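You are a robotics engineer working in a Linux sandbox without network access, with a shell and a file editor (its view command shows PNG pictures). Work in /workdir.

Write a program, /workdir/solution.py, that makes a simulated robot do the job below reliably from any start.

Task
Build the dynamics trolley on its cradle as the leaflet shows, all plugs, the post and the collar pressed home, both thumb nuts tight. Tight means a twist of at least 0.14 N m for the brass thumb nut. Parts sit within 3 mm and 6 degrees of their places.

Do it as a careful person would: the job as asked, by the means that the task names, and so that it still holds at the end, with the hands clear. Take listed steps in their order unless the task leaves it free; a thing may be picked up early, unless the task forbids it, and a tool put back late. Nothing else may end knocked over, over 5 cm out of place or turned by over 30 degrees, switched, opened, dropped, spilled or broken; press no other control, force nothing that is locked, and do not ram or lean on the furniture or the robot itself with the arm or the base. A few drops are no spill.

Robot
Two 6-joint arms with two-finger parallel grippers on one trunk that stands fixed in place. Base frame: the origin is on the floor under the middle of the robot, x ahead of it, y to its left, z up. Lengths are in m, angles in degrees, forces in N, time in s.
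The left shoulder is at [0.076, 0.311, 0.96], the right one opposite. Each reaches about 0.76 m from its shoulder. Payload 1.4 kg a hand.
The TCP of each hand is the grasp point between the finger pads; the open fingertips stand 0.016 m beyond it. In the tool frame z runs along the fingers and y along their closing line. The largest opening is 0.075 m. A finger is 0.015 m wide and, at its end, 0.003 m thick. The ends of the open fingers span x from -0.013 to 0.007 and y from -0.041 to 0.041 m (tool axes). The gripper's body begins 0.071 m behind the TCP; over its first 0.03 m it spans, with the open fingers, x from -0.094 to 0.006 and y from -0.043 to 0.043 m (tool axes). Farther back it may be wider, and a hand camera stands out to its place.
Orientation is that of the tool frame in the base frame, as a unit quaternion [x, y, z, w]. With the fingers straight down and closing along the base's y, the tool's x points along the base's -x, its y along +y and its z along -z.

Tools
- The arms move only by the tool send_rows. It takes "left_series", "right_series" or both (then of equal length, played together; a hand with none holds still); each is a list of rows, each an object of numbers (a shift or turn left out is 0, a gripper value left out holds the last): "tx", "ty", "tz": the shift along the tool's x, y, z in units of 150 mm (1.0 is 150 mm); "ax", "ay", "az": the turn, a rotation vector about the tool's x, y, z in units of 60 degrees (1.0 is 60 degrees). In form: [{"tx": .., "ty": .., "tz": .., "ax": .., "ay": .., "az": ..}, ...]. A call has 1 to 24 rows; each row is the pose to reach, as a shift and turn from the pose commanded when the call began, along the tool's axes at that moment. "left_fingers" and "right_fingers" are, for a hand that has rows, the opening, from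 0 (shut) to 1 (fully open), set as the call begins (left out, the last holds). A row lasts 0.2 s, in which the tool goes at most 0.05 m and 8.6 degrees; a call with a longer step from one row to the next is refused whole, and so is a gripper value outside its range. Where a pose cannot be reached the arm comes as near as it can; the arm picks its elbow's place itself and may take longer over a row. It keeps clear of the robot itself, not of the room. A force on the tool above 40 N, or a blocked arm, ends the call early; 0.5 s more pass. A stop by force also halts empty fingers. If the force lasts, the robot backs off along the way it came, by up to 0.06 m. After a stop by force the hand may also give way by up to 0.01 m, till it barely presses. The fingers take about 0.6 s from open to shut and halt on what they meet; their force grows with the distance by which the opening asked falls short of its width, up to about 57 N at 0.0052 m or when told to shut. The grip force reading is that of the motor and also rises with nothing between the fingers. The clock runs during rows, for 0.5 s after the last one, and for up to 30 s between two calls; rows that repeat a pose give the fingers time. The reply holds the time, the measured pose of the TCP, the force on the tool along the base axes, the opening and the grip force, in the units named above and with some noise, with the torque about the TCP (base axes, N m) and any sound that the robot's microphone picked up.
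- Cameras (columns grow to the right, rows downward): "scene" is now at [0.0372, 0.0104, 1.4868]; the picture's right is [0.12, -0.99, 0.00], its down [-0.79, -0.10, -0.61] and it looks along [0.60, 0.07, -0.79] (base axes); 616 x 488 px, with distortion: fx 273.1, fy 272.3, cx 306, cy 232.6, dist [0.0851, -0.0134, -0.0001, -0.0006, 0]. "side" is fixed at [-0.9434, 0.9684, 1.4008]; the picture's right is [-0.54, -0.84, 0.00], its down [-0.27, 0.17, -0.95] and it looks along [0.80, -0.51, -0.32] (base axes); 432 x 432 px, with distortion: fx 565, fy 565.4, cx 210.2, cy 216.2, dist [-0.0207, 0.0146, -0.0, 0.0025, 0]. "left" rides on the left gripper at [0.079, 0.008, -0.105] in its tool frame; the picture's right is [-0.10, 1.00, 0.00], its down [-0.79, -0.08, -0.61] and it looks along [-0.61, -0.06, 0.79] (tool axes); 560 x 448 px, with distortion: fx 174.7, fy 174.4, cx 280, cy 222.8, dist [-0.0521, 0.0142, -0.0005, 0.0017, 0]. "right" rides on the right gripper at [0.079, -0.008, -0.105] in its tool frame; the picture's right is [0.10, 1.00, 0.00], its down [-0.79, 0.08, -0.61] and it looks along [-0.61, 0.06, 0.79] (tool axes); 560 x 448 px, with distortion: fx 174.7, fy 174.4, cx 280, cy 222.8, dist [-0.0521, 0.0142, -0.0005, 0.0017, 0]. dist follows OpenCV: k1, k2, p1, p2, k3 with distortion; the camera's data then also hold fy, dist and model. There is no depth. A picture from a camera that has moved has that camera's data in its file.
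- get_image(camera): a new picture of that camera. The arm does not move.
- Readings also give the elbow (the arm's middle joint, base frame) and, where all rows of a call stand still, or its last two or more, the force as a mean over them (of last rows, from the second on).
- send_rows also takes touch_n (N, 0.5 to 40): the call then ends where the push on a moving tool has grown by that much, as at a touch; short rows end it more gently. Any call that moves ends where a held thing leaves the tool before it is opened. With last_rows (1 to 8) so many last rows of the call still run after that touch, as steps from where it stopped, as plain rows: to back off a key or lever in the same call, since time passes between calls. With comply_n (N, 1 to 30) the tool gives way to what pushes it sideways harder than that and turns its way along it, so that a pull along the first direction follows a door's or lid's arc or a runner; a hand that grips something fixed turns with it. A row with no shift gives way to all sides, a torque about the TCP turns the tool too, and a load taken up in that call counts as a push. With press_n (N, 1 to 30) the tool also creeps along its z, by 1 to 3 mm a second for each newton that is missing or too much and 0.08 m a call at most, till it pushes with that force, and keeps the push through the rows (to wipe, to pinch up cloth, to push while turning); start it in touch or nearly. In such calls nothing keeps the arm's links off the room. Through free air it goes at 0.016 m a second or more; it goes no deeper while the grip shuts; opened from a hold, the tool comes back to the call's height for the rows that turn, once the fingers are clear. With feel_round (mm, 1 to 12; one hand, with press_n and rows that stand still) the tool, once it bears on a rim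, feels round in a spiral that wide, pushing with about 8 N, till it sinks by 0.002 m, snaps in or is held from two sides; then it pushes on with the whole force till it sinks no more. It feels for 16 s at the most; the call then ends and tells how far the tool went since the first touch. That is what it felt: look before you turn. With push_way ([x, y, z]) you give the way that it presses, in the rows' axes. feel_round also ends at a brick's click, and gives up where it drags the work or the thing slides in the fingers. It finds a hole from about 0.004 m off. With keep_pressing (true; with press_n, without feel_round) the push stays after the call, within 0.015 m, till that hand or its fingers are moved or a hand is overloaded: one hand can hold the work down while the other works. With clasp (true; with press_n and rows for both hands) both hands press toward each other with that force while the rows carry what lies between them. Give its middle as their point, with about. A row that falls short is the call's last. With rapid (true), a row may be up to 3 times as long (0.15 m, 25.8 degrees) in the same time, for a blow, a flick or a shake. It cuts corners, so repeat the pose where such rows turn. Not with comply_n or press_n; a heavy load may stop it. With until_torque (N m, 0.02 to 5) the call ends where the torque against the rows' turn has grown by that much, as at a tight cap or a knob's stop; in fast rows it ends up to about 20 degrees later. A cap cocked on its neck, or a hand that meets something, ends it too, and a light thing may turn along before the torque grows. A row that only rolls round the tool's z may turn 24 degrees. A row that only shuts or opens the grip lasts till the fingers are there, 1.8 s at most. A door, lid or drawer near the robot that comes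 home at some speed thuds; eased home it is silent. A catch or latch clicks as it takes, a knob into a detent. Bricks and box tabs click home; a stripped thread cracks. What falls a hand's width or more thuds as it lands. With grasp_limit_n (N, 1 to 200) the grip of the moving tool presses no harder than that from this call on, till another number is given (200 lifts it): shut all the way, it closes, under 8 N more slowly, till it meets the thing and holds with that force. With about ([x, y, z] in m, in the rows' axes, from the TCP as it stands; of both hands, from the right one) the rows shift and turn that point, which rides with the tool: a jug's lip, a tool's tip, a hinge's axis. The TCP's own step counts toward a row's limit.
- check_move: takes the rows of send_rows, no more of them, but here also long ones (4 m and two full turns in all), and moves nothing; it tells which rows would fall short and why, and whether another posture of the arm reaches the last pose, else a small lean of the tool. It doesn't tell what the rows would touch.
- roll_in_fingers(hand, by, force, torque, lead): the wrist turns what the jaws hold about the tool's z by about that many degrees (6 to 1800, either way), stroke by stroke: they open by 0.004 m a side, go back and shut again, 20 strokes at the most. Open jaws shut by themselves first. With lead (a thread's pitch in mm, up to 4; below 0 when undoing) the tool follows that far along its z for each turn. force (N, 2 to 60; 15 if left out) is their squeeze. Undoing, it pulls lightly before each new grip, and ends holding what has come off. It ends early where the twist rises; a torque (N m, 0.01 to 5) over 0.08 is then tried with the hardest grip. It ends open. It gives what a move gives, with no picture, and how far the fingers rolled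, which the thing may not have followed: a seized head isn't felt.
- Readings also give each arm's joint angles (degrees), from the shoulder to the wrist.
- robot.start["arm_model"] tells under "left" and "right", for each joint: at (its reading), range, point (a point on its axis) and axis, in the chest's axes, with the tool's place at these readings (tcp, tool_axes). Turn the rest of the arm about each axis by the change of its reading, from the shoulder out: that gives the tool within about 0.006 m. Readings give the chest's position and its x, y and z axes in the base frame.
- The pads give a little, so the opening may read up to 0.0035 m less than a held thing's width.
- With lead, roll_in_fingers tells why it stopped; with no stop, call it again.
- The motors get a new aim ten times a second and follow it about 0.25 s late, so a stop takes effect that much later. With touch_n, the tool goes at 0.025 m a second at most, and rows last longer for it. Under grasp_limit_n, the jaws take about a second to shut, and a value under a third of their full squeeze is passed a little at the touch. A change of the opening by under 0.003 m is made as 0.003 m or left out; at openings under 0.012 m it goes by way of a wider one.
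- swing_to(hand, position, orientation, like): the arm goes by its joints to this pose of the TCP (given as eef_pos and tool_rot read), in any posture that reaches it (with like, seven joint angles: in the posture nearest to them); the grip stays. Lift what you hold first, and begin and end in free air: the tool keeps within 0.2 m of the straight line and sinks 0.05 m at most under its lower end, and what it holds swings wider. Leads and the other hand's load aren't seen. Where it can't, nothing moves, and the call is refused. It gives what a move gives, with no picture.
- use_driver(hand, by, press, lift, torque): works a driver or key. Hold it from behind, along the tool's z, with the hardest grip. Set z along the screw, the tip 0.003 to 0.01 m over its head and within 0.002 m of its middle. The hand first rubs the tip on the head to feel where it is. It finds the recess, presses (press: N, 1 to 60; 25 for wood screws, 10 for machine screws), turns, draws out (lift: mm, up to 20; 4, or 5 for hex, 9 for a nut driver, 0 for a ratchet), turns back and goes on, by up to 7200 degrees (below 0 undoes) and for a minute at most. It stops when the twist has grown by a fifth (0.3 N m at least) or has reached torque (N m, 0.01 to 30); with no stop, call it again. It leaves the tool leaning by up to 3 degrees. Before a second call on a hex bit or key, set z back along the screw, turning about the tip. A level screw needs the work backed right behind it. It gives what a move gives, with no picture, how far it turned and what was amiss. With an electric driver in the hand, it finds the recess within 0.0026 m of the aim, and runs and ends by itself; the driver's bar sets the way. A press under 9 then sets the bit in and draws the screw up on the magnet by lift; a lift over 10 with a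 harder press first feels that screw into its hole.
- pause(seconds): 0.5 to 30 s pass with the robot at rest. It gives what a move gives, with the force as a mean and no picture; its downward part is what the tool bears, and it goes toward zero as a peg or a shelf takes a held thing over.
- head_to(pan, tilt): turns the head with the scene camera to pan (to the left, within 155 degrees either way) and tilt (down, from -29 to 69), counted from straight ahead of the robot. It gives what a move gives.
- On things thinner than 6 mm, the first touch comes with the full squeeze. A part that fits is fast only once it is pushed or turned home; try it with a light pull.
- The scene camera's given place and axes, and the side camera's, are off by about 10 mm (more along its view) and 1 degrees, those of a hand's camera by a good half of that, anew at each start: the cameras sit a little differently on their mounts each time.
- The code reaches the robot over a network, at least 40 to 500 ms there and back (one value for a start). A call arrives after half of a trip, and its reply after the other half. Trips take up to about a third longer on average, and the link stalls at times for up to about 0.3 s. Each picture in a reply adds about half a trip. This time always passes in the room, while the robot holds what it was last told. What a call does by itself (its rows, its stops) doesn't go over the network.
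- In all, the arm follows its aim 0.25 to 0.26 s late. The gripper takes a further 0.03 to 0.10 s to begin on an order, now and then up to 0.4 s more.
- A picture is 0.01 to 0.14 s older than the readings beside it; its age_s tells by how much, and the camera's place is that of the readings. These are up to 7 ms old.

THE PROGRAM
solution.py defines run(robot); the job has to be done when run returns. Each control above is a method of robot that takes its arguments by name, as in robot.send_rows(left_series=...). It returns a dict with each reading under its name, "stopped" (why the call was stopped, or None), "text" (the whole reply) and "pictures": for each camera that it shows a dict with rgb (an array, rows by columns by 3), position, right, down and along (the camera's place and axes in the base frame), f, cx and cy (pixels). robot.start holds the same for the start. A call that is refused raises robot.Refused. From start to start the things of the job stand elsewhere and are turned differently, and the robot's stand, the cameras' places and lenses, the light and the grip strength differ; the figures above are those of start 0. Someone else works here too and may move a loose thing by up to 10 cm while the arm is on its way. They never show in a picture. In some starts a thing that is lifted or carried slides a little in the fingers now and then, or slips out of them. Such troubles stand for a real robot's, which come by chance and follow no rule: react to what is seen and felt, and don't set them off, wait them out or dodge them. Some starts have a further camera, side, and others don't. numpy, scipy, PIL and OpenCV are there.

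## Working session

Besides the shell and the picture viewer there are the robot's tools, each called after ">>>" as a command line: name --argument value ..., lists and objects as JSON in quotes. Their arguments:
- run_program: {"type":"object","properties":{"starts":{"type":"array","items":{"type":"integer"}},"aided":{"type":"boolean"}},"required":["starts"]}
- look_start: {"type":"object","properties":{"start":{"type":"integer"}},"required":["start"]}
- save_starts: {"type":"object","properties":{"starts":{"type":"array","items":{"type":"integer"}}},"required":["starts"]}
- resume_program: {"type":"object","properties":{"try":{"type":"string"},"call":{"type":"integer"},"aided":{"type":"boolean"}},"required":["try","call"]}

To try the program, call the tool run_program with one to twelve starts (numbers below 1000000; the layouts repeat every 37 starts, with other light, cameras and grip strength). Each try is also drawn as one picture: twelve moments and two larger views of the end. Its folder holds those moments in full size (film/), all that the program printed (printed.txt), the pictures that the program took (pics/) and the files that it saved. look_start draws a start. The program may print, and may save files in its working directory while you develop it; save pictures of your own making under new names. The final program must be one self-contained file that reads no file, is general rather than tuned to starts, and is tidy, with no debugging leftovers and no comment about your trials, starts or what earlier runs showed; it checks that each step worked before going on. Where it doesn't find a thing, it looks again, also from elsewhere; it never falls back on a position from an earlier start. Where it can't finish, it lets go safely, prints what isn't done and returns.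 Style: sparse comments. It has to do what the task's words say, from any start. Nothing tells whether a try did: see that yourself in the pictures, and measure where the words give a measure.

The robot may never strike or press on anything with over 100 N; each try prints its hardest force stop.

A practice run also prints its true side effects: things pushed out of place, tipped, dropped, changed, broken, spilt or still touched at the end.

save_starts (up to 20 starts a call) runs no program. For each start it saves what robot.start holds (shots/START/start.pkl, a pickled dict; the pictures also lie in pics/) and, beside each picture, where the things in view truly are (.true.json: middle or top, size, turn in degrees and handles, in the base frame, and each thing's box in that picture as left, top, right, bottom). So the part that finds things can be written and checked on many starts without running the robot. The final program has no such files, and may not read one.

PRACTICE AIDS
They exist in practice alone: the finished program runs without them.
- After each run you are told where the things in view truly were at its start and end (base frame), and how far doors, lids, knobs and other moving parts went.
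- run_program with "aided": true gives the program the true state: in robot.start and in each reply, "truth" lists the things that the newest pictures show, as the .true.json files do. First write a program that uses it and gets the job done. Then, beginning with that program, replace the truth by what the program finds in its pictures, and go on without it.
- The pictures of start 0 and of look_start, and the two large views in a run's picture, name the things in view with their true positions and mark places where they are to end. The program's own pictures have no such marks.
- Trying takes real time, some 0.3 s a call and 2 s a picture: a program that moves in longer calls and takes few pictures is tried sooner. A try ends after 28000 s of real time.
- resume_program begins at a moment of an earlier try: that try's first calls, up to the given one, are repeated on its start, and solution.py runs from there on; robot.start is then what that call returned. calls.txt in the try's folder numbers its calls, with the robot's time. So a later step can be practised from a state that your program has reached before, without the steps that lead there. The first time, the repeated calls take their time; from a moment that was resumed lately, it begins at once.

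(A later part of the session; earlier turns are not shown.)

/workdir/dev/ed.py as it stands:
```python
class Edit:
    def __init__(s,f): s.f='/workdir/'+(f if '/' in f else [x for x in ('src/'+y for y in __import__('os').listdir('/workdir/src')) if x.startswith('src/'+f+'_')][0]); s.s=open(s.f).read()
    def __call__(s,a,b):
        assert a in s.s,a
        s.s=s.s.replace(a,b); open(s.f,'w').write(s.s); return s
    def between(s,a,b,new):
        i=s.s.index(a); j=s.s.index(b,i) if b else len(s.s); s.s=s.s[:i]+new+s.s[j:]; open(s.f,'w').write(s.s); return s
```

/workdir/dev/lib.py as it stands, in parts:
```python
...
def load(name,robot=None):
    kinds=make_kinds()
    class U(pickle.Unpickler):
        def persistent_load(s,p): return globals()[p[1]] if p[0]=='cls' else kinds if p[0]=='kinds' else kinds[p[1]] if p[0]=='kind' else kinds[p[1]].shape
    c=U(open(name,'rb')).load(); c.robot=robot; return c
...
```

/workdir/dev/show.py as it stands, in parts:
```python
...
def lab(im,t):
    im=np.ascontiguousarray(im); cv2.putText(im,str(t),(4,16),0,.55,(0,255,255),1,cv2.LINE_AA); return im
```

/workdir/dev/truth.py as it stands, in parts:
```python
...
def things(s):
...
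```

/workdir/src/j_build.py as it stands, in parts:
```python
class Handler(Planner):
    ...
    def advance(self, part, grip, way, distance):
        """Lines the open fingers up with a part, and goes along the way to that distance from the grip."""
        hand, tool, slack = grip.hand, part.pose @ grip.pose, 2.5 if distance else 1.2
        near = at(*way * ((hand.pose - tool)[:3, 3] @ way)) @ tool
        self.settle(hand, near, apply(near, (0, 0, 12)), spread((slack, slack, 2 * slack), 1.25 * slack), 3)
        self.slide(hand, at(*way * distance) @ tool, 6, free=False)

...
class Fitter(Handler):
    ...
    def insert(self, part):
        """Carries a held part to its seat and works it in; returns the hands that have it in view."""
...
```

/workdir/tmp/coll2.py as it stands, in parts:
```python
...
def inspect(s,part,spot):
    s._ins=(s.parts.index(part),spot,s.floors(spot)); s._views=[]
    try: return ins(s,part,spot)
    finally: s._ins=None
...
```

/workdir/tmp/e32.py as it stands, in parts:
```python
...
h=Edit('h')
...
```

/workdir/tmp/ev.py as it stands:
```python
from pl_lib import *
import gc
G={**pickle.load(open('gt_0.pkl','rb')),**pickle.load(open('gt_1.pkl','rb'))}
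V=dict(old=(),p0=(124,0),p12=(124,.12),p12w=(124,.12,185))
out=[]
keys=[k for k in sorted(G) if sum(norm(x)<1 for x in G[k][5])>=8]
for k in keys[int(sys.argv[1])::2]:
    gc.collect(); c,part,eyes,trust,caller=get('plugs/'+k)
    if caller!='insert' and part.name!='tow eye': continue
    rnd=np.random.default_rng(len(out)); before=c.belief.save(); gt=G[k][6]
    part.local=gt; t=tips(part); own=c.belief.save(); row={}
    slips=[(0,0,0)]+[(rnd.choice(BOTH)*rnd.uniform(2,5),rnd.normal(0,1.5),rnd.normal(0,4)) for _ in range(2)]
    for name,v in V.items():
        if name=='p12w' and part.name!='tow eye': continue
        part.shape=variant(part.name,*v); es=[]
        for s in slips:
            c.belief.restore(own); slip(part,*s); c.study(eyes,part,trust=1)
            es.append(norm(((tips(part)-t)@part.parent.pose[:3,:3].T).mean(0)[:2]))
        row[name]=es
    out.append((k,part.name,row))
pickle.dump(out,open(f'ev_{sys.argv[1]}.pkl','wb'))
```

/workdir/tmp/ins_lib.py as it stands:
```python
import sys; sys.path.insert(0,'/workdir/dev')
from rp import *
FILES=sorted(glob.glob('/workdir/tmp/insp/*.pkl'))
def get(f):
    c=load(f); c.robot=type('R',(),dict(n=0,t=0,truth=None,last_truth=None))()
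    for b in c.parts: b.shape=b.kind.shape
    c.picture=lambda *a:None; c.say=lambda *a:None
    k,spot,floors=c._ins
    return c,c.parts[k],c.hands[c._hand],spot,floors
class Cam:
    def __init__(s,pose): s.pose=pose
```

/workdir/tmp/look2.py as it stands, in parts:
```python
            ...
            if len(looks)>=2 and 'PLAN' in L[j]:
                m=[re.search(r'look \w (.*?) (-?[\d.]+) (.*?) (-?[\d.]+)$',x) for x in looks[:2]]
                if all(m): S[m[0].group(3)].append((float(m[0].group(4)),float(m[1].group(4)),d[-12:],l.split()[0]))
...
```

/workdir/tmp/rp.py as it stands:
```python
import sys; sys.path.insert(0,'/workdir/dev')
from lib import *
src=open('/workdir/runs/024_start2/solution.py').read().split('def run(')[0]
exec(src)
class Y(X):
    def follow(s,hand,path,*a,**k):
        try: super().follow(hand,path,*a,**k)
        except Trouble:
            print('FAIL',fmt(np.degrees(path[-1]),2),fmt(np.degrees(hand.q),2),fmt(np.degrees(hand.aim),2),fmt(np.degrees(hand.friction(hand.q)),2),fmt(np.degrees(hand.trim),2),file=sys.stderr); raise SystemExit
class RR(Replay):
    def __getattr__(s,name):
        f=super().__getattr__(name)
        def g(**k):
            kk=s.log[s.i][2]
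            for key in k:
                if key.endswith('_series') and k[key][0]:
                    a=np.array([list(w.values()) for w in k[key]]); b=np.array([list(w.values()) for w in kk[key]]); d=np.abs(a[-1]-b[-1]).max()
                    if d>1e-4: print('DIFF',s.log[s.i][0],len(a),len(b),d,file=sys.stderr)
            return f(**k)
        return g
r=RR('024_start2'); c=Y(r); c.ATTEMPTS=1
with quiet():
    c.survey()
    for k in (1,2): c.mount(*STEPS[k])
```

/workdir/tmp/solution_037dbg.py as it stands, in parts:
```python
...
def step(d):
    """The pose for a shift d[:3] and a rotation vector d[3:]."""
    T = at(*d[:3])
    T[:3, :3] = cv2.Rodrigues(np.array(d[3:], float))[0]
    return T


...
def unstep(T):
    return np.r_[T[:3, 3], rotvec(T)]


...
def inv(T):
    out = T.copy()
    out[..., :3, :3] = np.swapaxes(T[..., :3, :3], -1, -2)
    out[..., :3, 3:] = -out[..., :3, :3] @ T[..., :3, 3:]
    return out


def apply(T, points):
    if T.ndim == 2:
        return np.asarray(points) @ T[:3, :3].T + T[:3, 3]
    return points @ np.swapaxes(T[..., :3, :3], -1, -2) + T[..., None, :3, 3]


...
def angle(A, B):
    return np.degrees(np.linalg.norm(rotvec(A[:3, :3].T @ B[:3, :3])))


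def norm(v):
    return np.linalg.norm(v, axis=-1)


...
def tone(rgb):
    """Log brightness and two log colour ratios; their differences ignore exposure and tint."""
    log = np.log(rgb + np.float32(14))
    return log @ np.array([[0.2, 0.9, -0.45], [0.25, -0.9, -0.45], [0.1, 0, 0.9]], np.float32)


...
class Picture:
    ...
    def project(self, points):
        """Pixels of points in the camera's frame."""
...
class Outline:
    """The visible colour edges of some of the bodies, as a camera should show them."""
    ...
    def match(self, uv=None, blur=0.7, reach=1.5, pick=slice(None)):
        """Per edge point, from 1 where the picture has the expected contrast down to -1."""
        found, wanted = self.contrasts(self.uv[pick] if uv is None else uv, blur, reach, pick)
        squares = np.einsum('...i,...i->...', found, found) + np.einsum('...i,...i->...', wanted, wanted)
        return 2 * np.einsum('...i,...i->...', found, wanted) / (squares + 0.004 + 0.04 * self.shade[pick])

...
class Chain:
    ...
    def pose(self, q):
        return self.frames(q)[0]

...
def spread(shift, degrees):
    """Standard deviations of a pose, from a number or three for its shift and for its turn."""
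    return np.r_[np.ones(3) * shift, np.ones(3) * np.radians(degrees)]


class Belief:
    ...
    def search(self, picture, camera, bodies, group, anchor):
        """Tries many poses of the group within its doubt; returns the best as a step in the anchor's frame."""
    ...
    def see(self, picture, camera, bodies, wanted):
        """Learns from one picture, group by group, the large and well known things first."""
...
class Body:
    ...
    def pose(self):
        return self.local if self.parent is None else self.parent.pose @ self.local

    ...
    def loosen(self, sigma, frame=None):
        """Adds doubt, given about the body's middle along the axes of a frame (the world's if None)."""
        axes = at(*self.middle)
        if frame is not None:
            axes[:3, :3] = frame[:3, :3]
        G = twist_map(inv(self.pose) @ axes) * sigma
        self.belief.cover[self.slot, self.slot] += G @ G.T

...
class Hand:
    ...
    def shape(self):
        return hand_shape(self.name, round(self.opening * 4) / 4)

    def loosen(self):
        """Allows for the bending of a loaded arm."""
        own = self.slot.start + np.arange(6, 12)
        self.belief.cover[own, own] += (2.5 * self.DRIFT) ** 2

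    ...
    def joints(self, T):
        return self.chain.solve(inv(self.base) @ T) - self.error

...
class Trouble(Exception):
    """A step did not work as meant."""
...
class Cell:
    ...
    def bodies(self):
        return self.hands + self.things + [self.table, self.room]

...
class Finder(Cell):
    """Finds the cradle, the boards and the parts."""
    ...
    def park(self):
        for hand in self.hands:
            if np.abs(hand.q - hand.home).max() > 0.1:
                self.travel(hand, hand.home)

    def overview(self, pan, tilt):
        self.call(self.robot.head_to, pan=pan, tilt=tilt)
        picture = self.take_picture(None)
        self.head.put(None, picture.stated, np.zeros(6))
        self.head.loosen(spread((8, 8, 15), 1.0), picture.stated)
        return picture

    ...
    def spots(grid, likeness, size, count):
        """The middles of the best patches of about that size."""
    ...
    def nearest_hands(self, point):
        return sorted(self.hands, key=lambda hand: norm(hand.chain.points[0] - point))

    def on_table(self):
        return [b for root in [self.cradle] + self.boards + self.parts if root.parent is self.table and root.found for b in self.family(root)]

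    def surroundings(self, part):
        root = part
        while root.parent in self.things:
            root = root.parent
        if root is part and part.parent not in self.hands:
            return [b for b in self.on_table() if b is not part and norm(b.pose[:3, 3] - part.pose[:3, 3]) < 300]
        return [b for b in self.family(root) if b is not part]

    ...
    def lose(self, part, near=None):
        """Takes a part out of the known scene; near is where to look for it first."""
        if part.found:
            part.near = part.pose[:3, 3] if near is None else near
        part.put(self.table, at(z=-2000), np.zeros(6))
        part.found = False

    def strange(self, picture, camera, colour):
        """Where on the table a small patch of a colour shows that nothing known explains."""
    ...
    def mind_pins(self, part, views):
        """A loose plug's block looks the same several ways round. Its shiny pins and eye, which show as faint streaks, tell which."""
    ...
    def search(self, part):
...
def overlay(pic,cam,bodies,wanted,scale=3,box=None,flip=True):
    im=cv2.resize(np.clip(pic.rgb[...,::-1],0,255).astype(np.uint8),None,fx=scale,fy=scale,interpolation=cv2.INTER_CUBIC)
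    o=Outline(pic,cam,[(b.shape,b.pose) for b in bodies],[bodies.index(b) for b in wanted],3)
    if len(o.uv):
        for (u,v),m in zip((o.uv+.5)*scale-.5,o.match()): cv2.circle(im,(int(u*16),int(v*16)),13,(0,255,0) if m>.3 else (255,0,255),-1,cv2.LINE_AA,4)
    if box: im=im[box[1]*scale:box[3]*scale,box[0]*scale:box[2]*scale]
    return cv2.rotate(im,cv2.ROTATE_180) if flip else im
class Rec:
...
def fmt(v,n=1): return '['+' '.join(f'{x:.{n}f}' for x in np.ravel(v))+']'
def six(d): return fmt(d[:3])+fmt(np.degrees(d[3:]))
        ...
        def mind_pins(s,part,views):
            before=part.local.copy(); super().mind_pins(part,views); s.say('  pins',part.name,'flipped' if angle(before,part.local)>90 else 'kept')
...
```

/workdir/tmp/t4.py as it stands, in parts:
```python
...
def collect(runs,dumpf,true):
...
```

```bash
cd /workdir; cat > tmp/e61.py <<'EOF'
import sys; sys.path.insert(0,'/workdir/dev')
from ed import Edit
Edit('c')('''        self.contrast = tone(self.outer.astype(np.float32)) - tone(self.inner.astype(np.float32))
''','''        self.contrast = tone(self.outer.astype(np.float32)) - tone(self.inner.astype(np.float32))
        self.weight = np.clip(norm(self.contrast) / 0.2, 0.1, 1) ** 2
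''')
e=Edit('e')
e('''        match = outline.match() if len(outline.uv) else np.zeros(0)
        if len(match) < 10 or match.mean() < 0.22:
''','''        match = outline.match() if len(outline.uv) else np.zeros(0)
        if len(match) < 10 or np.average(match, weights=outline.weight) < 0.22:
''')
e('''        return {bodies[k]: match[outline.body == k].mean() for k in wanted if (outline.body == k).sum() >= 8}
''','''        return {bodies[k]: np.average(match, weights=outline.weight * (outline.body == k))
                for k in wanted if (outline.body == k).sum() >= 8}
''')
e=Edit('h')
e('''        body.found = True
        self.things.append(body)''','''        body.found, body.missed = True, []
        self.things.append(body)''')
e('''                score = (outline.match(uv, blur, 1.2 * blur + 0.5, pick) - 0.15).sum(1) / np.sqrt(len(pick))
''','''                weight = outline.weight[pick]
                score = (outline.match(uv, blur, 1.2 * blur + 0.5, pick) - 0.15) @ weight / np.sqrt(weight.sum())
''')
e('''        """Looks at a spot from two sides to see if and how the part lies there."""
''','''        """Looks at a spot from two sides and puts the part there as it fits best; returns the evidence that it is there."""
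''')
e('''170, choice):
                return False
''','''170, choice):
                return 0
''')
e.between('''        part.found = self.belief.see(hand.picture''','''    def mind_pins''','''        score = self.belief.see(hand.picture, hand.camera, self.bodies(), [part]).get(part, 0)
        self.mind_pins(part, views)
        margin = np.r_[part.middle - self.table.shape.low[0], self.table.shape.high[0] - part.middle][[0, 1, 3, 4]].min()
        return (score + 0.03 * total[0] - 0.15 * self.misses(part)) * (margin > 12)

    @staticmethod
    def misses(part):
        """How often the fingers have closed on nothing where the part is thought to be."""
        return sum(norm(place - part.middle) < 25 for place in part.missed)

''')
e.between('''    def search(self, part):''','''    def refind''','''    def search(self, part):
        """Inspects one likely spot after another; returns the hand that has found the part."""
        self.lose(part)
        tried, sure = [], max(part.kind.shows, 0.1) + 0.31

        def is_at(spot, least):
            evidence = self.inspect(part, spot)
            tried.append((evidence, spot))
            if evidence <= least:
                self.lose(part)
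            part.found = evidence > least
            return part.found

        for pan, tilt in self.HEAD_POSES:
            self.park()
            picture = self.overview(pan, tilt)
            self.belief.see(picture, self.head, self.bodies(), self.on_table())
            grid, like = self.strange(picture, self.head, part.kind.colour)
            like *= 0.5 + 0.5 * np.exp(-(norm((grid - part.near)[..., :2]) / 200) ** 4)
            for spot in self.spots(grid, like, 30, 3):
                if all(norm(spot - other) > 15 for _, other in tried) and is_at(spot, sure):
                    return self.nearest_hands(spot)[0]
        evidence, spot = max(tried, key=lambda entry: entry[0], default=(0, None))
        if evidence > sure - 0.15 and is_at(spot, sure - 0.2):
            return self.nearest_hands(spot)[0]
        raise Trouble(f'the {part.name} was not found')

''')
e('''        if part.found:
            part.loosen(spread((3, 3, 2), 5))''','''        if part.found and not (part.parent is self.table and self.misses(part)):
            part.loosen(spread((3, 3, 2), 5))''')
e=Edit('j')
e('''hand.opening > width + 2:
            raise Trouble(f'the {hand.name} fingers missed''','''hand.opening > width + 2:
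            part.missed.append(part.middle)
            raise Trouble(f'the {hand.name} fingers missed''')
e.between('''        if self.look(hand, *self.surroundings(part), part).get(part, 0) < part.kind.shows:''','''    def grasp''','''        score = self.look(hand, *self.surroundings(part), part).get(part, 0)
        if score >= part.kind.shows:
            self.advance(part, grip, way, near)
            if self.look(hand, *self.surroundings(part), part).get(part, score) > score - 0.45:
                return way
        raise Trouble(f'the {part.name} is not where it was')

''')
EOF
python3 tmp/e61.py
cd tmp; cat > i2.py <<'EOF'
from ins_lib import *
import gc
for f in FILES[int(sys.argv[1])::2]:
    gc.collect(); c,part,hand,spot,floors=get(f); part.missed=[]; part.found=False
    views=list(c._views); q2=hand.q.copy(); loc2=hand.local.copy(); k=[0]
    def view(h,*a): return True
    def look(h,*w):
        pic,cam=views[k[0]]; k[0]+=1; h.picture=pic
        h.q=q2 if k[0]==2 else h.joints(cam@inv(h.camera.local))
    c.view=view; c.look=look; c.floors=lambda s:floors
    gs=Finder.guess; got=[]
    def guess(*a):
        r=gs(c,*a); got.append(r[0].max()); return r
    c.guess=guess
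    before=[]
    def mind(p,v):
        a=p.local.copy(); Finder.mind_pins(c,p,v); before.append(angle(a,p.local))
    c.mind_pins=mind
    ev=Finder.inspect(c,part,spot)
    print(os.path.basename(f)[:-4],part.name,six(unstep(part.pose)),'ev %.2f'%ev,'best guesses',fmt(got),'flip',round(before[0]),flush=True)
EOF
export OMP_NUM_THREADS=1 OPENBLAS_NUM_THREADS=1; python3 i2.py 0 > i1a.txt 2>&1 & python3 i2.py 1 > i1b.txt 2>&1; wait; sort i1a.txt i1b.txt
```

```text
033_start117_0165 keeper [554.0 220.6 749.5][12.3 -119.4 -120.8] ev 0.79 best guesses [4.6 4.4] flip 0
033_start117_0263 keeper [404.7 505.7 749.3][28.6 -111.8 -111.4] ev 0.82 best guesses [5.6 4.2] flip 0
033_start120_0247 keeper [434.2 165.9 748.2][-89.6 2.6 -4.0] ev 1.15 best guesses [5.2 4.2] flip 180
033_start126_0488 keeper [414.4 134.2 748.1][89.3 -3.4 -3.0] ev 1.08 best guesses [5.4 4.7] flip 0
033_start126_0574 tow eye [589.2 -368.4 777.4][-68.5 68.6 -68.9] ev 1.03 best guesses [5.4 5.8] flip 180
033_start126_0693 tow eye [436.6 -745.1 757.8][-51.9 -76.4 38.8] ev -0.03 best guesses [-0.4 -0.3] flip 180
033_start126_0697 tow eye [420.7 -642.4 757.9][13.7 -98.7 -77.3] ev 0.51 best guesses [1.2 1.5] flip 90
033_start126_0701 tow eye [435.3 -675.9 757.8][9.0 -101.3 -82.3] ev -0.00 best guesses [0.7 -0.8] flip 180
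033_start126_0709 tow eye [427.9 742.9 748.2][26.9 26.8 -87.5] ev 0.00 best guesses [1.6 2.5] flip 180
033_start126_0715 tow eye [649.8 22.7 757.7][-93.0 -7.0 -45.3] ev 0.06 best guesses [1.8 1.0] flip 0
033_start126_0720 tow eye [656.6 -166.0 757.5][-164.1 -64.6 -0.6] ev 0.30 best guesses [1.9 0.5] flip 180
033_start126_0728 tow eye [444.8 -663.4 757.7][31.6 -109.9 110.5] ev -0.03 best guesses [-0.3 -0.8] flip 90
033_start126_0732 tow eye [440.1 -650.4 757.7][8.6 -101.5 -82.6] ev -0.02 best guesses [0.3 -0.8] flip 90
033_start126_0739 tow eye [466.2 -753.5 757.6][-57.8 -70.9 31.1] ev 0.01 best guesses [0.6 -0.1] flip 180
033_start126_0748 tow eye [448.3 -701.1 753.1][-45.7 -46.5 82.2] ev -0.04 best guesses [-0.3 -0.7] flip 0
033_start126_0752 tow eye [418.4 -630.5 754.1][-46.8 -37.0 79.5] ev 0.46 best guesses [1.2 0.7] flip 180
033_start126_0756 tow eye [433.4 -674.7 757.6][-9.2 -106.6 -96.1] ev -0.01 best guesses [0.3 -0.8] flip 180
033_start126_0765 tow eye [654.2 39.4 757.6][-95.0 15.0 -61.8] ev 0.06 best guesses [1.2 1.0] flip 90
033_start126_0779 tow eye [618.1 20.9 808.9][-94.5 1.2 -52.9] ev 0.07 best guesses [2.2 0.7] flip 0
033_start126_0784 tow eye [648.2 -157.4 757.2][-87.2 -28.3 -24.0] ev 0.54 best guesses [1.7 1.8] flip 0
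033_start126_0800 tow eye [658.5 -159.9 757.1][-178.1 -3.5 1.8] ev 0.44 best guesses [1.8 0.7] flip 180
033_start126_0805 tow eye [435.2 -743.5 748.0][-39.5 -18.7 -124.4] ev 0.01 best guesses [-0.9 1.4] flip 0
033_start126_0811 tow eye [655.1 32.1 758.1][-96.4 19.2 -64.6] ev 0.44 best guesses [1.5 1.4] flip 90
033_start126_0820 tow eye [594.6 -178.3 808.0][86.6 -77.0 -113.0] ev 0.27 best guesses [1.1 1.0] flip 180
033_start126_0827 tow eye [451.3 -692.6 752.4][-15.1 -75.6 140.3] ev -0.02 best guesses [-0.7 -0.0] flip 180
033_start126_0834 tow eye [428.1 -765.3 752.9][33.9 67.7 110.1] ev 0.00 best guesses [0.7 0.9] flip 180
033_start126_0844 tow eye [596.7 -130.6 806.7][-49.5 93.6 -93.6] ev 0.08 best guesses [2.6 0.8] flip 180
033_start126_0850 tow eye [659.5 23.5 757.3][-95.1 23.6 -69.2] ev 0.08 best guesses [1.4 1.5] flip 90
033_start126_0855 tow eye [606.5 -150.8 807.0][-178.7 -1.4 -4.6] ev 0.28 best guesses [0.8 0.9] flip 180
033_start126_0866 tow eye [434.9 -673.9 757.3][-63.0 -109.4 -126.2] ev -0.03 best guesses [-0.1 -0.7] flip 180
033_start126_0873 tow eye [468.1 -707.0 757.2][48.9 -78.3 -38.4] ev -0.01 best guesses [0.5 -0.7] flip 0
033_start126_0883 tow eye [648.9 -167.8 751.9][-59.8 -7.5 8.2] ev 0.48 best guesses [1.4 1.7] flip 180
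033_start132_0755 keeper [379.3 200.5 748.3][55.8 -89.0 -87.9] ev 0.71 best guesses [5.3 3.4] flip 0
033_start132_1956 collar [524.0 641.3 751.3][114.5 -15.5 112.4] ev -0.05 best guesses [-0.9 -0.9] flip 0
033_start132_1961 collar [536.2 650.7 751.3][123.9 4.9 123.8] ev -0.05 best guesses [-0.9 -0.8] flip 0
033_start132_1966 collar [417.2 599.5 751.3][-104.6 -42.9 -108.3] ev -0.05 best guesses [-0.9 -0.9] flip 0
033_start132_1973 collar [509.5 -455.9 761.4][-0.3 -0.1 36.1] ev 1.15 best guesses [5.8 5.4] flip 0
033_start141_0218 keeper [472.7 273.9 747.4][85.0 24.5 22.5] ev 0.88 best guesses [5.3 4.5] flip 0
033_start144_0301 keeper [581.1 122.1 747.7][88.4 24.1 25.8] ev 0.88 best guesses [4.7 4.5] flip 0
036_start148_0133 ballast [509.0 508.9 776.3][29.2 -111.9 -109.8] ev 0.92 best guesses [4.0 4.6] flip 0
036_start148_0189 keeper [314.8 451.8 747.5][-72.4 59.8 -63.9] ev 0.91 best guesses [5.3 4.3] flip 180
036_start148_0283 keeper [381.9 304.1 748.8][91.1 6.3 5.4] ev 0.96 best guesses [5.3 4.9] flip 0
036_start149_0263 keeper [244.4 180.2 747.2][-59.2 78.0 -87.1] ev 0.90 best guesses [4.5 4.6] flip 180
036_start149_0534 nut [307.8 -315.7 762.6][0.5 0.7 36.6] ev 1.06 best guesses [4.1 4.7] flip 0
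036_start151_0164 keeper [297.4 384.7 747.6][69.7 -71.4 -66.8] ev 0.83 best guesses [4.9 3.9] flip 0
036_start151_0272 keeper [408.4 572.0 747.9][7.3 -124.5 -123.3] ev 0.85 best guesses [5.4 4.4] flip 0
036_start153_0360 keeper [315.4 336.6 747.4][34.9 -99.6 -101.7] ev 0.80 best guesses [5.3 3.6] flip 0
036_start155_0169 keeper [251.0 232.2 747.0][51.9 95.2 92.8] ev 0.93 best guesses [4.8 5.0] flip 0
036_start155_0246 keeper [348.9 223.6 748.4][16.3 -114.2 -127.4] ev 0.79 best guesses [4.3 4.2] flip 0
037_start188_0213 ballast [509.1 404.2 761.0][-1.4 -1.2 -92.3] ev 0.69 best guesses [5.2 3.1] flip 0
037_start188_0217 ballast [509.5 404.4 760.3][-0.6 1.3 87.8] ev 0.70 best guesses [5.3 3.2] flip 0
037_start188_0221 ballast [230.3 710.5 755.2][69.8 69.1 69.4] ev 0.00 best guesses [0.8 3.9] flip 0
037_start188_0247 ballast [258.3 712.2 753.2][63.3 -64.1 -73.7] ev 0.00 best guesses [1.7 4.2] flip 0
037_start188_0330 ballast [254.5 715.9 754.7][69.2 -68.9 -70.0] ev 0.00 best guesses [0.9 3.6] flip 0
037_start197_0207 keeper [330.5 235.6 748.1][88.5 21.0 24.6] ev 0.83 best guesses [5.8 4.7] flip 0
037_start203_0199 keeper [352.2 160.0 748.9][1.8 -125.3 -124.9] ev 0.81 best guesses [5.1 4.6] flip 0
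037_start205_0338 keeper [318.4 483.1 747.3][63.4 -70.4 -73.5] ev 0.00 best guesses [5.3 4.0] flip 0
037_start208_0226 keeper [345.9 249.2 748.2][-89.1 -12.4 12.1] ev 1.15 best guesses [5.2 4.3] flip 180
037_start216_0368 buffer [565.3 -283.3 770.3][14.8 17.3 -82.7] ev 0.98 best guesses [6.2 5.0] flip 0
037_start219_0284 keeper [343.1 355.1 748.2][73.3 -63.7 -62.5] ev 0.60 best guesses [5.4 3.7] flip 0
```

```bash
cd /workdir/tmp; cat > i3.py <<'EOF'
from ins_lib import *
import gc,re
ims=[]
for f in [x for x in FILES if any(k in x for k in sys.argv[1:])]:
    gc.collect(); c,part,hand,spot,floors=get(f); part.missed=[]; part.found=False
    views=list(c._views); q2=hand.q.copy(); loc2=hand.local.copy(); k=[0]
    def view(h,*a): return True
    def look(h,*w):
        pic,cam=views[k[0]]; k[0]+=1; h.picture=pic
        h.q=q2 if k[0]==2 else h.joints(cam@inv(h.camera.local))
    c.view=view; c.look=look; c.floors=lambda s:floors
    c.mind_pins=lambda p,v: Finder.mind_pins(c,p,v)
    ev=Finder.inspect(c,part,spot)
    name=os.path.basename(f)[:-4]; run,n=name.rsplit('_',1)
    l=[x for x in open(f'/workdir/runs/{run}/log.txt') if x.startswith(f'#{int(n)} ') and ' inspect ' in x][0]
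    v=[float(x) for x in re.findall(r'-?[\d.]+',l.split('True')[-1].split('False')[-1])]
    old=step(np.r_[v[:3],np.radians(v[3:])])
    b=c.bodies(); o=Outline(hand.picture,hand.camera.pose,[(x.shape,x.pose) for x in b],[b.index(part)]); m=o.match()
    print(name,'ev %.2f'%ev,'z.z %.2f x.x %.2f'%(old[:3,2]@part.pose[:3,2],old[:3,0]@part.pose[:3,0]),'edge',fmt(part.middle-c.table.shape.low[0]),'low w',(o.weight<.7).sum(),fmt([o.weight[o.weight<.7].mean(),m[o.weight<.7].mean(),(o.weight>=.7).sum(),m[o.weight>=.7].mean()],2))
    uv=hand.picture.project(apply(inv(hand.camera.pose),part.middle)); u,v=np.clip(uv,(40,40),hand.picture.size-40).astype(int)
    ims.append(lab(overlay(hand.picture,hand.camera.pose,b,[part],4,(u-40,v-40,u+40,v+40)),name[4:]))
grid(ims,4)
EOF
OMP_NUM_THREADS=1 python3 i3.py 219_0284 205_0338 148_0189 149_0263 126_0574 188_0221 188_0247 188_0330 132_0755 208_0226 120_0247 153_0360; cat ../dev/show.py | head -20
```

```text
033_start120_0247 ev 1.15 z.z 1.00 x.x 1.00 edge [95.1 891.0 778.2] low w 9 [0.22 -0.21 38.00 0.85]
033_start126_0574 ev 1.03 z.z 1.00 x.x -1.00 edge [246.5 415.2 807.5] low w 11 [0.57 0.69 106.00 0.69]
033_start132_0755 ev 0.71 z.z 1.00 x.x 1.00 edge [30.3 993.7 778.3] low w 55 [0.26 0.23 87.00 0.51]
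036_start148_0189 ev 0.91 z.z 1.00 x.x -1.00 edge [17.3 1082.4 777.6] low w 65 [0.36 0.32 75.00 0.70]
036_start149_0263 ev 0.90 z.z 1.00 x.x -1.00 edge [47.1 971.9 777.4] low w 70 [0.25 0.30 61.00 0.79]
036_start153_0360 ev 0.80 z.z 1.00 x.x 1.00 edge [23.4 1163.1 777.5] low w 65 [0.28 0.22 77.00 0.64]
037_start188_0221 ev 0.00 z.z -1.00 x.x -1.00 edge [-15.1 1334.9 785.1] low w 0 [nan nan 68.00 0.67]
037_start188_0247 ev 0.00 z.z 1.00 x.x 1.00 edge [-7.0 1336.8 784.6] low w 0 [nan nan 63.00 0.76]
037_start188_0330 ev 0.00 z.z 1.00 x.x 1.00 edge [-10.9 1340.4 784.8] low w 0 [nan nan 68.00 0.71]
037_start205_0338 ev 0.00 z.z 1.00 x.x 1.00 edge [11.2 1172.8 777.5] low w 63 [0.29 0.22 68.00 0.74]
037_start208_0226 ev 1.15 z.z 1.00 x.x 1.00 edge [155.7 874.9 778.2] low w 5 [0.20 -0.22 34.00 0.90]
037_start219_0284 ev 0.60 z.z 1.00 x.x 1.00 edge [51.9 976.3 778.1] low w 60 [0.26 0.59 91.00 0.28]
import pickle,sys,cv2,numpy as np
def load(run): return pickle.load(open(f'/workdir/runs/{run}/log.pkl','rb'))
def virt(p,target=None,f=700,size=(800,560),uv=None):
    K=np.array([[p['f'],0,p['cx']],[0,p['fy'],p['cy']],[0,0,1]])
    R=np.array([p['right'],p['down'],p['along']]).T
    if target is not None: z=np.array(target)-p['position']
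    else:
        x=cv2.undistortPoints(np.array([[uv]],float),K,p['dist'])[0,0]; z=R@np.r_[x,1]
    z/=np.linalg.norm(z); x=-R[:,0]; x=x-z*(x@z); x/=np.linalg.norm(x); V=np.c_[x,np.cross(z,x),z]
    K2=np.array([[f,0,size[0]/2],[0,f,size[1]/2],[0,0,1]])
    m1,m2=cv2.initUndistortRectifyMap(K,p['dist'],V.T@R,K2,size,cv2.CV_32FC1)
    return cv2.remap(p['rgb'][...,::-1],m1,m2,cv2.INTER_CUBIC)
def grid(ims,n,name='/workdir/tmp/a.png'):
    ims=list(ims)
    while len(ims)%n: ims.append(np.zeros_like(ims[0]))
    cv2.imwrite(name,np.vstack([np.hstack(ims[i:i+n]) for i in range(0,len(ims),n)]))
def lab(im,t):
    im=np.ascontiguousarray(im); cv2.putText(im,str(t),(4,16),0,.55,(0,255,255),1,cv2.LINE_AA); return im/workdir/tmp/i3.py:19: RuntimeWarning: Mean of empty slice.
  print(name,'ev %.2f'%ev,'z.z %.2f x.x %.2f'%(old[:3,2]@part.pose[:3,2],old[:3,0]@part.pose[:3,0]),'edge',fmt(part.middle-c.table.shape.low[0]),'low w',(o.weight<.7).sum(),fmt([o.weight[o.weight<.7].mean(),m[o.weight<.7].mean(),(o.weight>=.7).sum(),m[o.weight>=.7].mean()],2))
numpy/_core/_methods.py:144: RuntimeWarning: invalid value encountered in divide
  ret = ret.dtype.type(ret / rcount)
```

View /workdir/tmp/a.png

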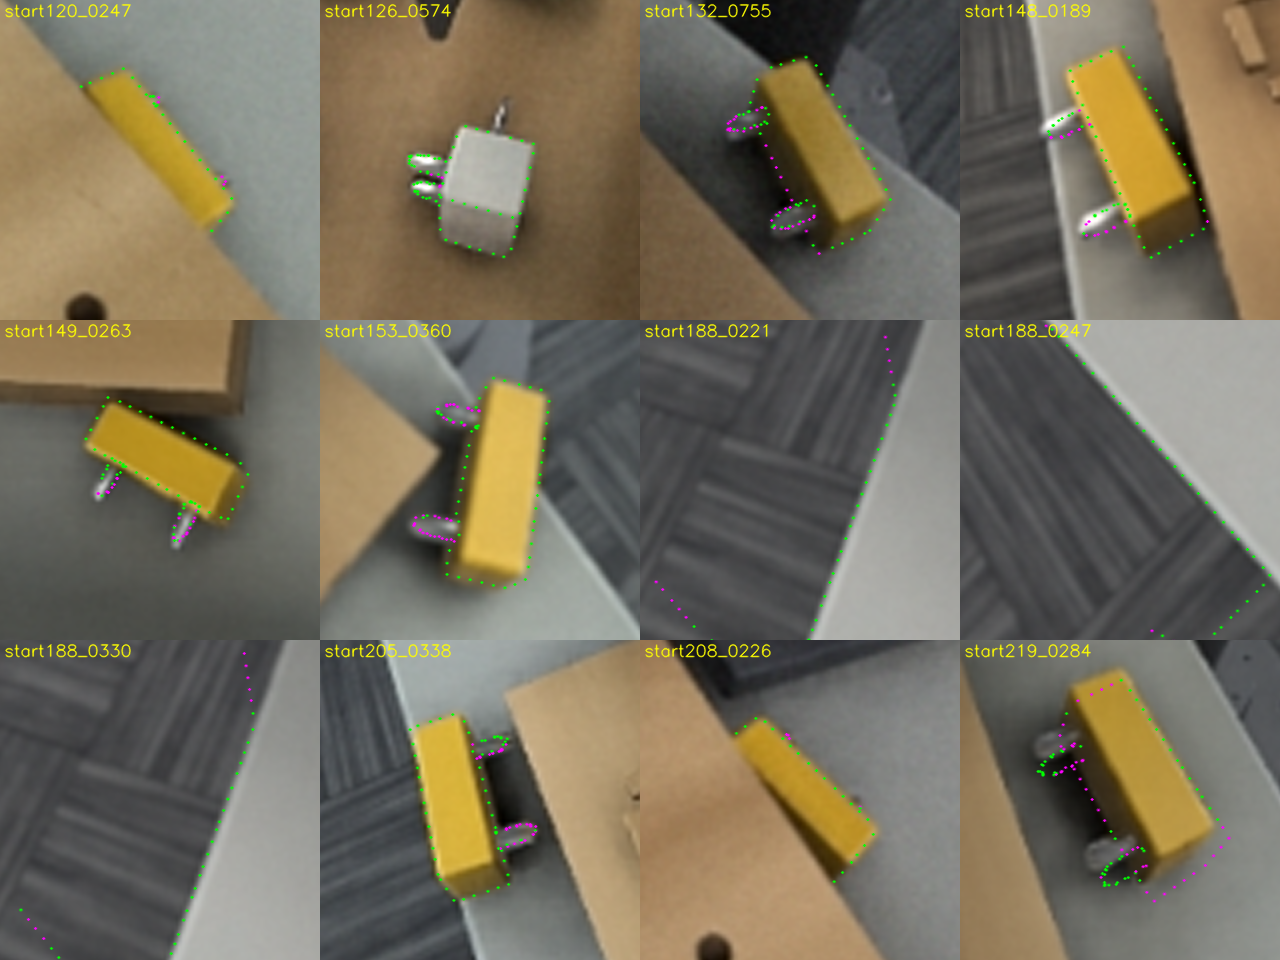

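```bash
cd /workdir; cat > tmp/e62.py <<'EOF'
import sys; sys.path.insert(0,'/workdir/dev')
from ed import Edit
Edit('c')('''        self.weight = np.clip(norm(self.contrast) / 0.2, 0.1, 1) ** 2
''','')
e=Edit('e')
e('np.average(match, weights=outline.weight) < 0.22','match.mean() < 0.22')
e('''        return {bodies[k]: np.average(match, weights=outline.weight * (outline.body == k))
                for k in wanted if (outline.body == k).sum() >= 8}
''','''        return {bodies[k]: match[outline.body == k].mean() for k in wanted if (outline.body == k).sum() >= 8}
''')
e=Edit('h')
e('''                weight = outline.weight[pick]
                score = (outline.match(uv, blur, 1.2 * blur + 0.5, pick) - 0.15) @ weight / np.sqrt(weight.sum())
''','''                score = (outline.match(uv, blur, 1.2 * blur + 0.5, pick) - 0.15).sum(1) / np.sqrt(len(pick))
''')
e('(margin > 12)','(margin > 2)')
Edit('b')('shade=0.12','shade=0.085')
EOF
python3 tmp/e62.py; cd tmp; grep -n "def pins" -A2 src_037/b_models.py; sed -i 's/^V=.*/V=dict(p12=(124,.12),p085=(124,.085))/' ev.py
cat > ev_sum.py <<'EOF'
import pickle,numpy as np,collections
out=pickle.load(open('ev_0.pkl','rb'))+pickle.load(open('ev_1.pkl','rb'))
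for name in ('keeper','tow eye','buffer','clip'):
    for v in out[0][2]:
        e=np.array([r[2][v] for r in out if r[1]==name and v in r[2]])
        if len(e): print(name,v,len(e),'no slip: mean %.2f >1: %.2f'%(e[:,0].mean(),(e[:,0]>1).mean()),' slip: mean %.2f >1.5: %.2f'%(e[:,1:].mean(),(e[:,1:]>1.5).mean()))
EOF
export OMP_NUM_THREADS=1 OPENBLAS_NUM_THREADS=1; time (timeout 560 python3 ev.py 0 > ev0.log 2>&1 & timeout 560 python3 ev.py 1 > ev1.log 2>&1; wait); tail -n 3 ev0.log ev1.log; python3 ev_sum.py
```

```text
9:def pins(*places):
10-    return [rod(2, p, span, 2, (215, 213, 215), tip) for p in places for span, tip in (((-7, 0), 2), ((-7, -10), 0.7))]
11-
==> ev0.log <==

==> ev1.log <==
keeper p12 33 no slip: mean 0.29 >1: 0.03  slip: mean 0.45 >1.5: 0.03
keeper p085 33 no slip: mean 0.27 >1: 0.03  slip: mean 0.54 >1.5: 0.06
tow eye p12 40 no slip: mean 0.26 >1: 0.05  slip: mean 0.88 >1.5: 0.17
tow eye p085 40 no slip: mean 0.26 >1: 0.05  slip: mean 0.85 >1.5: 0.17
buffer p12 17 no slip: mean 0.40 >1: 0.12  slip: mean 0.72 >1.5: 0.09
buffer p085 17 no slip: mean 0.44 >1: 0.12  slip: mean 0.70 >1.5: 0.09
clip p12 18 no slip: mean 0.21 >1: 0.00  slip: mean 0.20 >1.5: 0.00
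clip p085 18 no slip: mean 0.16 >1: 0.00  slip: mean 0.18 >1.5: 0.00
real	4m27.175s
user	7m4.228s
sys	0m8.046s
```

```bash
cd /workdir/tmp; export OMP_NUM_THREADS=1 OPENBLAS_NUM_THREADS=1; python3 i2.py 0 > i1a.txt 2>&1 & python3 i2.py 1 > i1b.txt 2>&1; wait; sort i1a.txt i1b.txt | awk '{ if ($0 ~ /ev -?0\.[012]/) n++; else print } END {print n, "low"}';  python3 i3.py 219_0284 205_0338 148_0189 149_0263 117_0165 117_0263 151_0164 155_0246 132_0755 203_0199 141_0218 153_0360 2>&1 | cut -c1-100
```

```text
033_start117_0165 keeper [554.4 220.7 749.5][13.3 -121.2 -120.3] ev 0.58 best guesses [4.3 4.7] flip 0
033_start117_0263 keeper [405.9 506.0 749.5][29.0 -110.4 -111.0] ev 0.62 best guesses [5.5 3.6] flip 0
033_start120_0247 keeper [434.2 165.9 748.1][-89.4 2.0 -4.1] ev 1.13 best guesses [5.2 4.2] flip 180
033_start126_0488 keeper [414.4 133.7 747.8][89.8 -3.6 -3.4] ev 1.03 best guesses [4.9 4.6] flip 0
033_start126_0574 tow eye [589.1 -368.4 777.3][-68.6 68.6 -69.0] ev 0.98 best guesses [5.4 5.4] flip 180
033_start126_0697 tow eye [426.7 -633.1 755.7][-77.1 -57.3 60.3] ev 0.36 best guesses [1.3 1.9] flip 0
033_start126_0709 tow eye [428.1 742.7 748.2][27.0 26.8 -87.5] ev 0.54 best guesses [2.1 2.5] flip 180
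033_start126_0715 tow eye [631.1 43.0 748.0][-58.1 2.0 -167.0] ev 0.81 best guesses [2.4 1.4] flip 0
033_start126_0720 tow eye [657.1 -165.4 757.3][-34.9 -82.4 53.5] ev 0.45 best guesses [1.8 2.4] flip 180
033_start126_0752 tow eye [423.1 -635.1 753.7][-10.7 -80.9 140.0] ev 0.44 best guesses [1.3 0.6] flip 180
033_start126_0779 tow eye [604.4 28.4 808.7][92.0 -10.3 45.4] ev 0.44 best guesses [3.0 2.0] flip 0
033_start126_0784 tow eye [642.3 -153.1 761.6][119.5 17.0 10.1] ev 0.51 best guesses [2.0 2.2] flip 180
033_start126_0800 tow eye [658.6 -159.3 756.9][-177.6 -3.9 2.2] ev 0.40 best guesses [2.0 0.7] flip 180
033_start126_0811 tow eye [655.3 27.7 758.0][-95.8 21.5 -63.7] ev 0.42 best guesses [1.9 2.1] flip 90
033_start126_0820 tow eye [605.6 -170.5 803.4][-53.2 36.1 -68.6] ev 0.40 best guesses [1.1 1.5] flip 90
033_start126_0844 tow eye [615.8 -114.1 803.0][59.1 -15.9 -19.8] ev 0.31 best guesses [2.4 1.1] flip 180
033_start126_0883 tow eye [648.6 -166.0 752.8][-59.7 -7.9 8.8] ev 0.50 best guesses [1.7 2.4] flip 0
033_start132_0755 keeper [379.1 203.9 746.0][32.9 -48.6 -97.0] ev 0.73 best guesses [4.6 4.1] flip 0
033_start132_1973 collar [509.5 -455.9 761.4][-0.3 -0.1 36.1] ev 1.15 best guesses [5.8 5.4] flip 0
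033_start141_0218 keeper [473.3 273.7 747.7][86.7 20.3 23.0] ev 0.79 best guesses [4.6 4.2] flip 0
033_start144_0301 keeper [582.0 121.2 747.4][89.5 23.7 21.2] ev 0.84 best guesses [4.4 4.1] flip 0
036_start148_0133 ballast [509.0 508.9 776.3][29.2 -111.9 -109.8] ev 0.92 best guesses [4.0 4.6] flip 0
036_start148_0189 keeper [314.7 451.8 747.5][-72.5 60.0 -63.5] ev 0.83 best guesses [5.0 4.1] flip 180
036_start148_0283 keeper [383.1 304.6 747.9][93.0 5.2 3.6] ev 0.74 best guesses [4.9 4.1] flip 0
036_start149_0263 keeper [244.5 181.2 747.8][-59.6 78.2 -86.4] ev 0.90 best guesses [4.4 4.5] flip 180
036_start149_0534 nut [307.8 -315.7 762.6][0.5 0.7 36.6] ev 1.06 best guesses [4.1 4.7] flip 0
036_start151_0164 keeper [291.2 379.0 748.6][-1.0 0.9 89.9] ev 0.73 best guesses [4.7 3.5] flip 0
036_start151_0272 keeper [409.0 572.3 747.7][7.7 -126.9 -122.9] ev 0.71 best guesses [5.4 3.6] flip 0
036_start153_0360 keeper [319.3 339.2 747.2][35.3 -94.7 -108.5] ev 0.72 best guesses [5.1 3.9] flip 0
036_start155_0169 keeper [251.7 231.5 746.5][-79.7 40.6 -38.5] ev 0.86 best guesses [4.5 4.3] flip 180
036_start155_0246 keeper [350.4 224.6 748.1][11.8 -117.2 -122.8] ev 0.66 best guesses [4.1 4.2] flip 0
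037_start188_0213 ballast [509.1 404.2 761.0][-1.4 -1.2 -92.3] ev 0.69 best guesses [5.2 3.1] flip 0
037_start188_0217 ballast [509.5 404.4 760.3][-0.6 1.3 87.8] ev 0.70 best guesses [5.3 3.2] flip 0
037_start197_0207 keeper [329.7 235.3 748.7][90.6 22.1 19.0] ev 0.67 best guesses [5.2 4.8] flip 0
037_start203_0199 keeper [352.8 160.0 748.3][-0.1 -123.8 -125.2] ev 0.67 best guesses [4.8 4.8] flip 0
037_start205_0338 keeper [318.8 478.6 748.2][62.0 -67.4 -77.2] ev 0.78 best guesses [5.0 3.9] flip 0
037_start208_0226 keeper [345.9 249.2 748.2][-89.2 -11.9 12.1] ev 1.14 best guesses [4.9 4.3] flip 180
037_start216_0368 buffer [565.3 -283.3 770.3][14.8 17.3 -82.6] ev 0.98 best guesses [6.2 5.0] flip 0
037_start219_0284 keeper [341.7 355.5 748.5][42.3 -38.7 -72.4] ev 0.74 best guesses [4.6 4.3] flip 0
21 low
Traceback (most recent call last):
  File "/workdir/tmp/i3.py", line 19, in <module>
    print(name,'ev %.2f'%ev,'z.z %.2f x.x %.2f'%(old[:3,2]@part.pose[:3,2],old[:3,0]@part.pose[:3,0]
                                                                                                    
AttributeError: 'Outline' object has no attribute 'weight'
```

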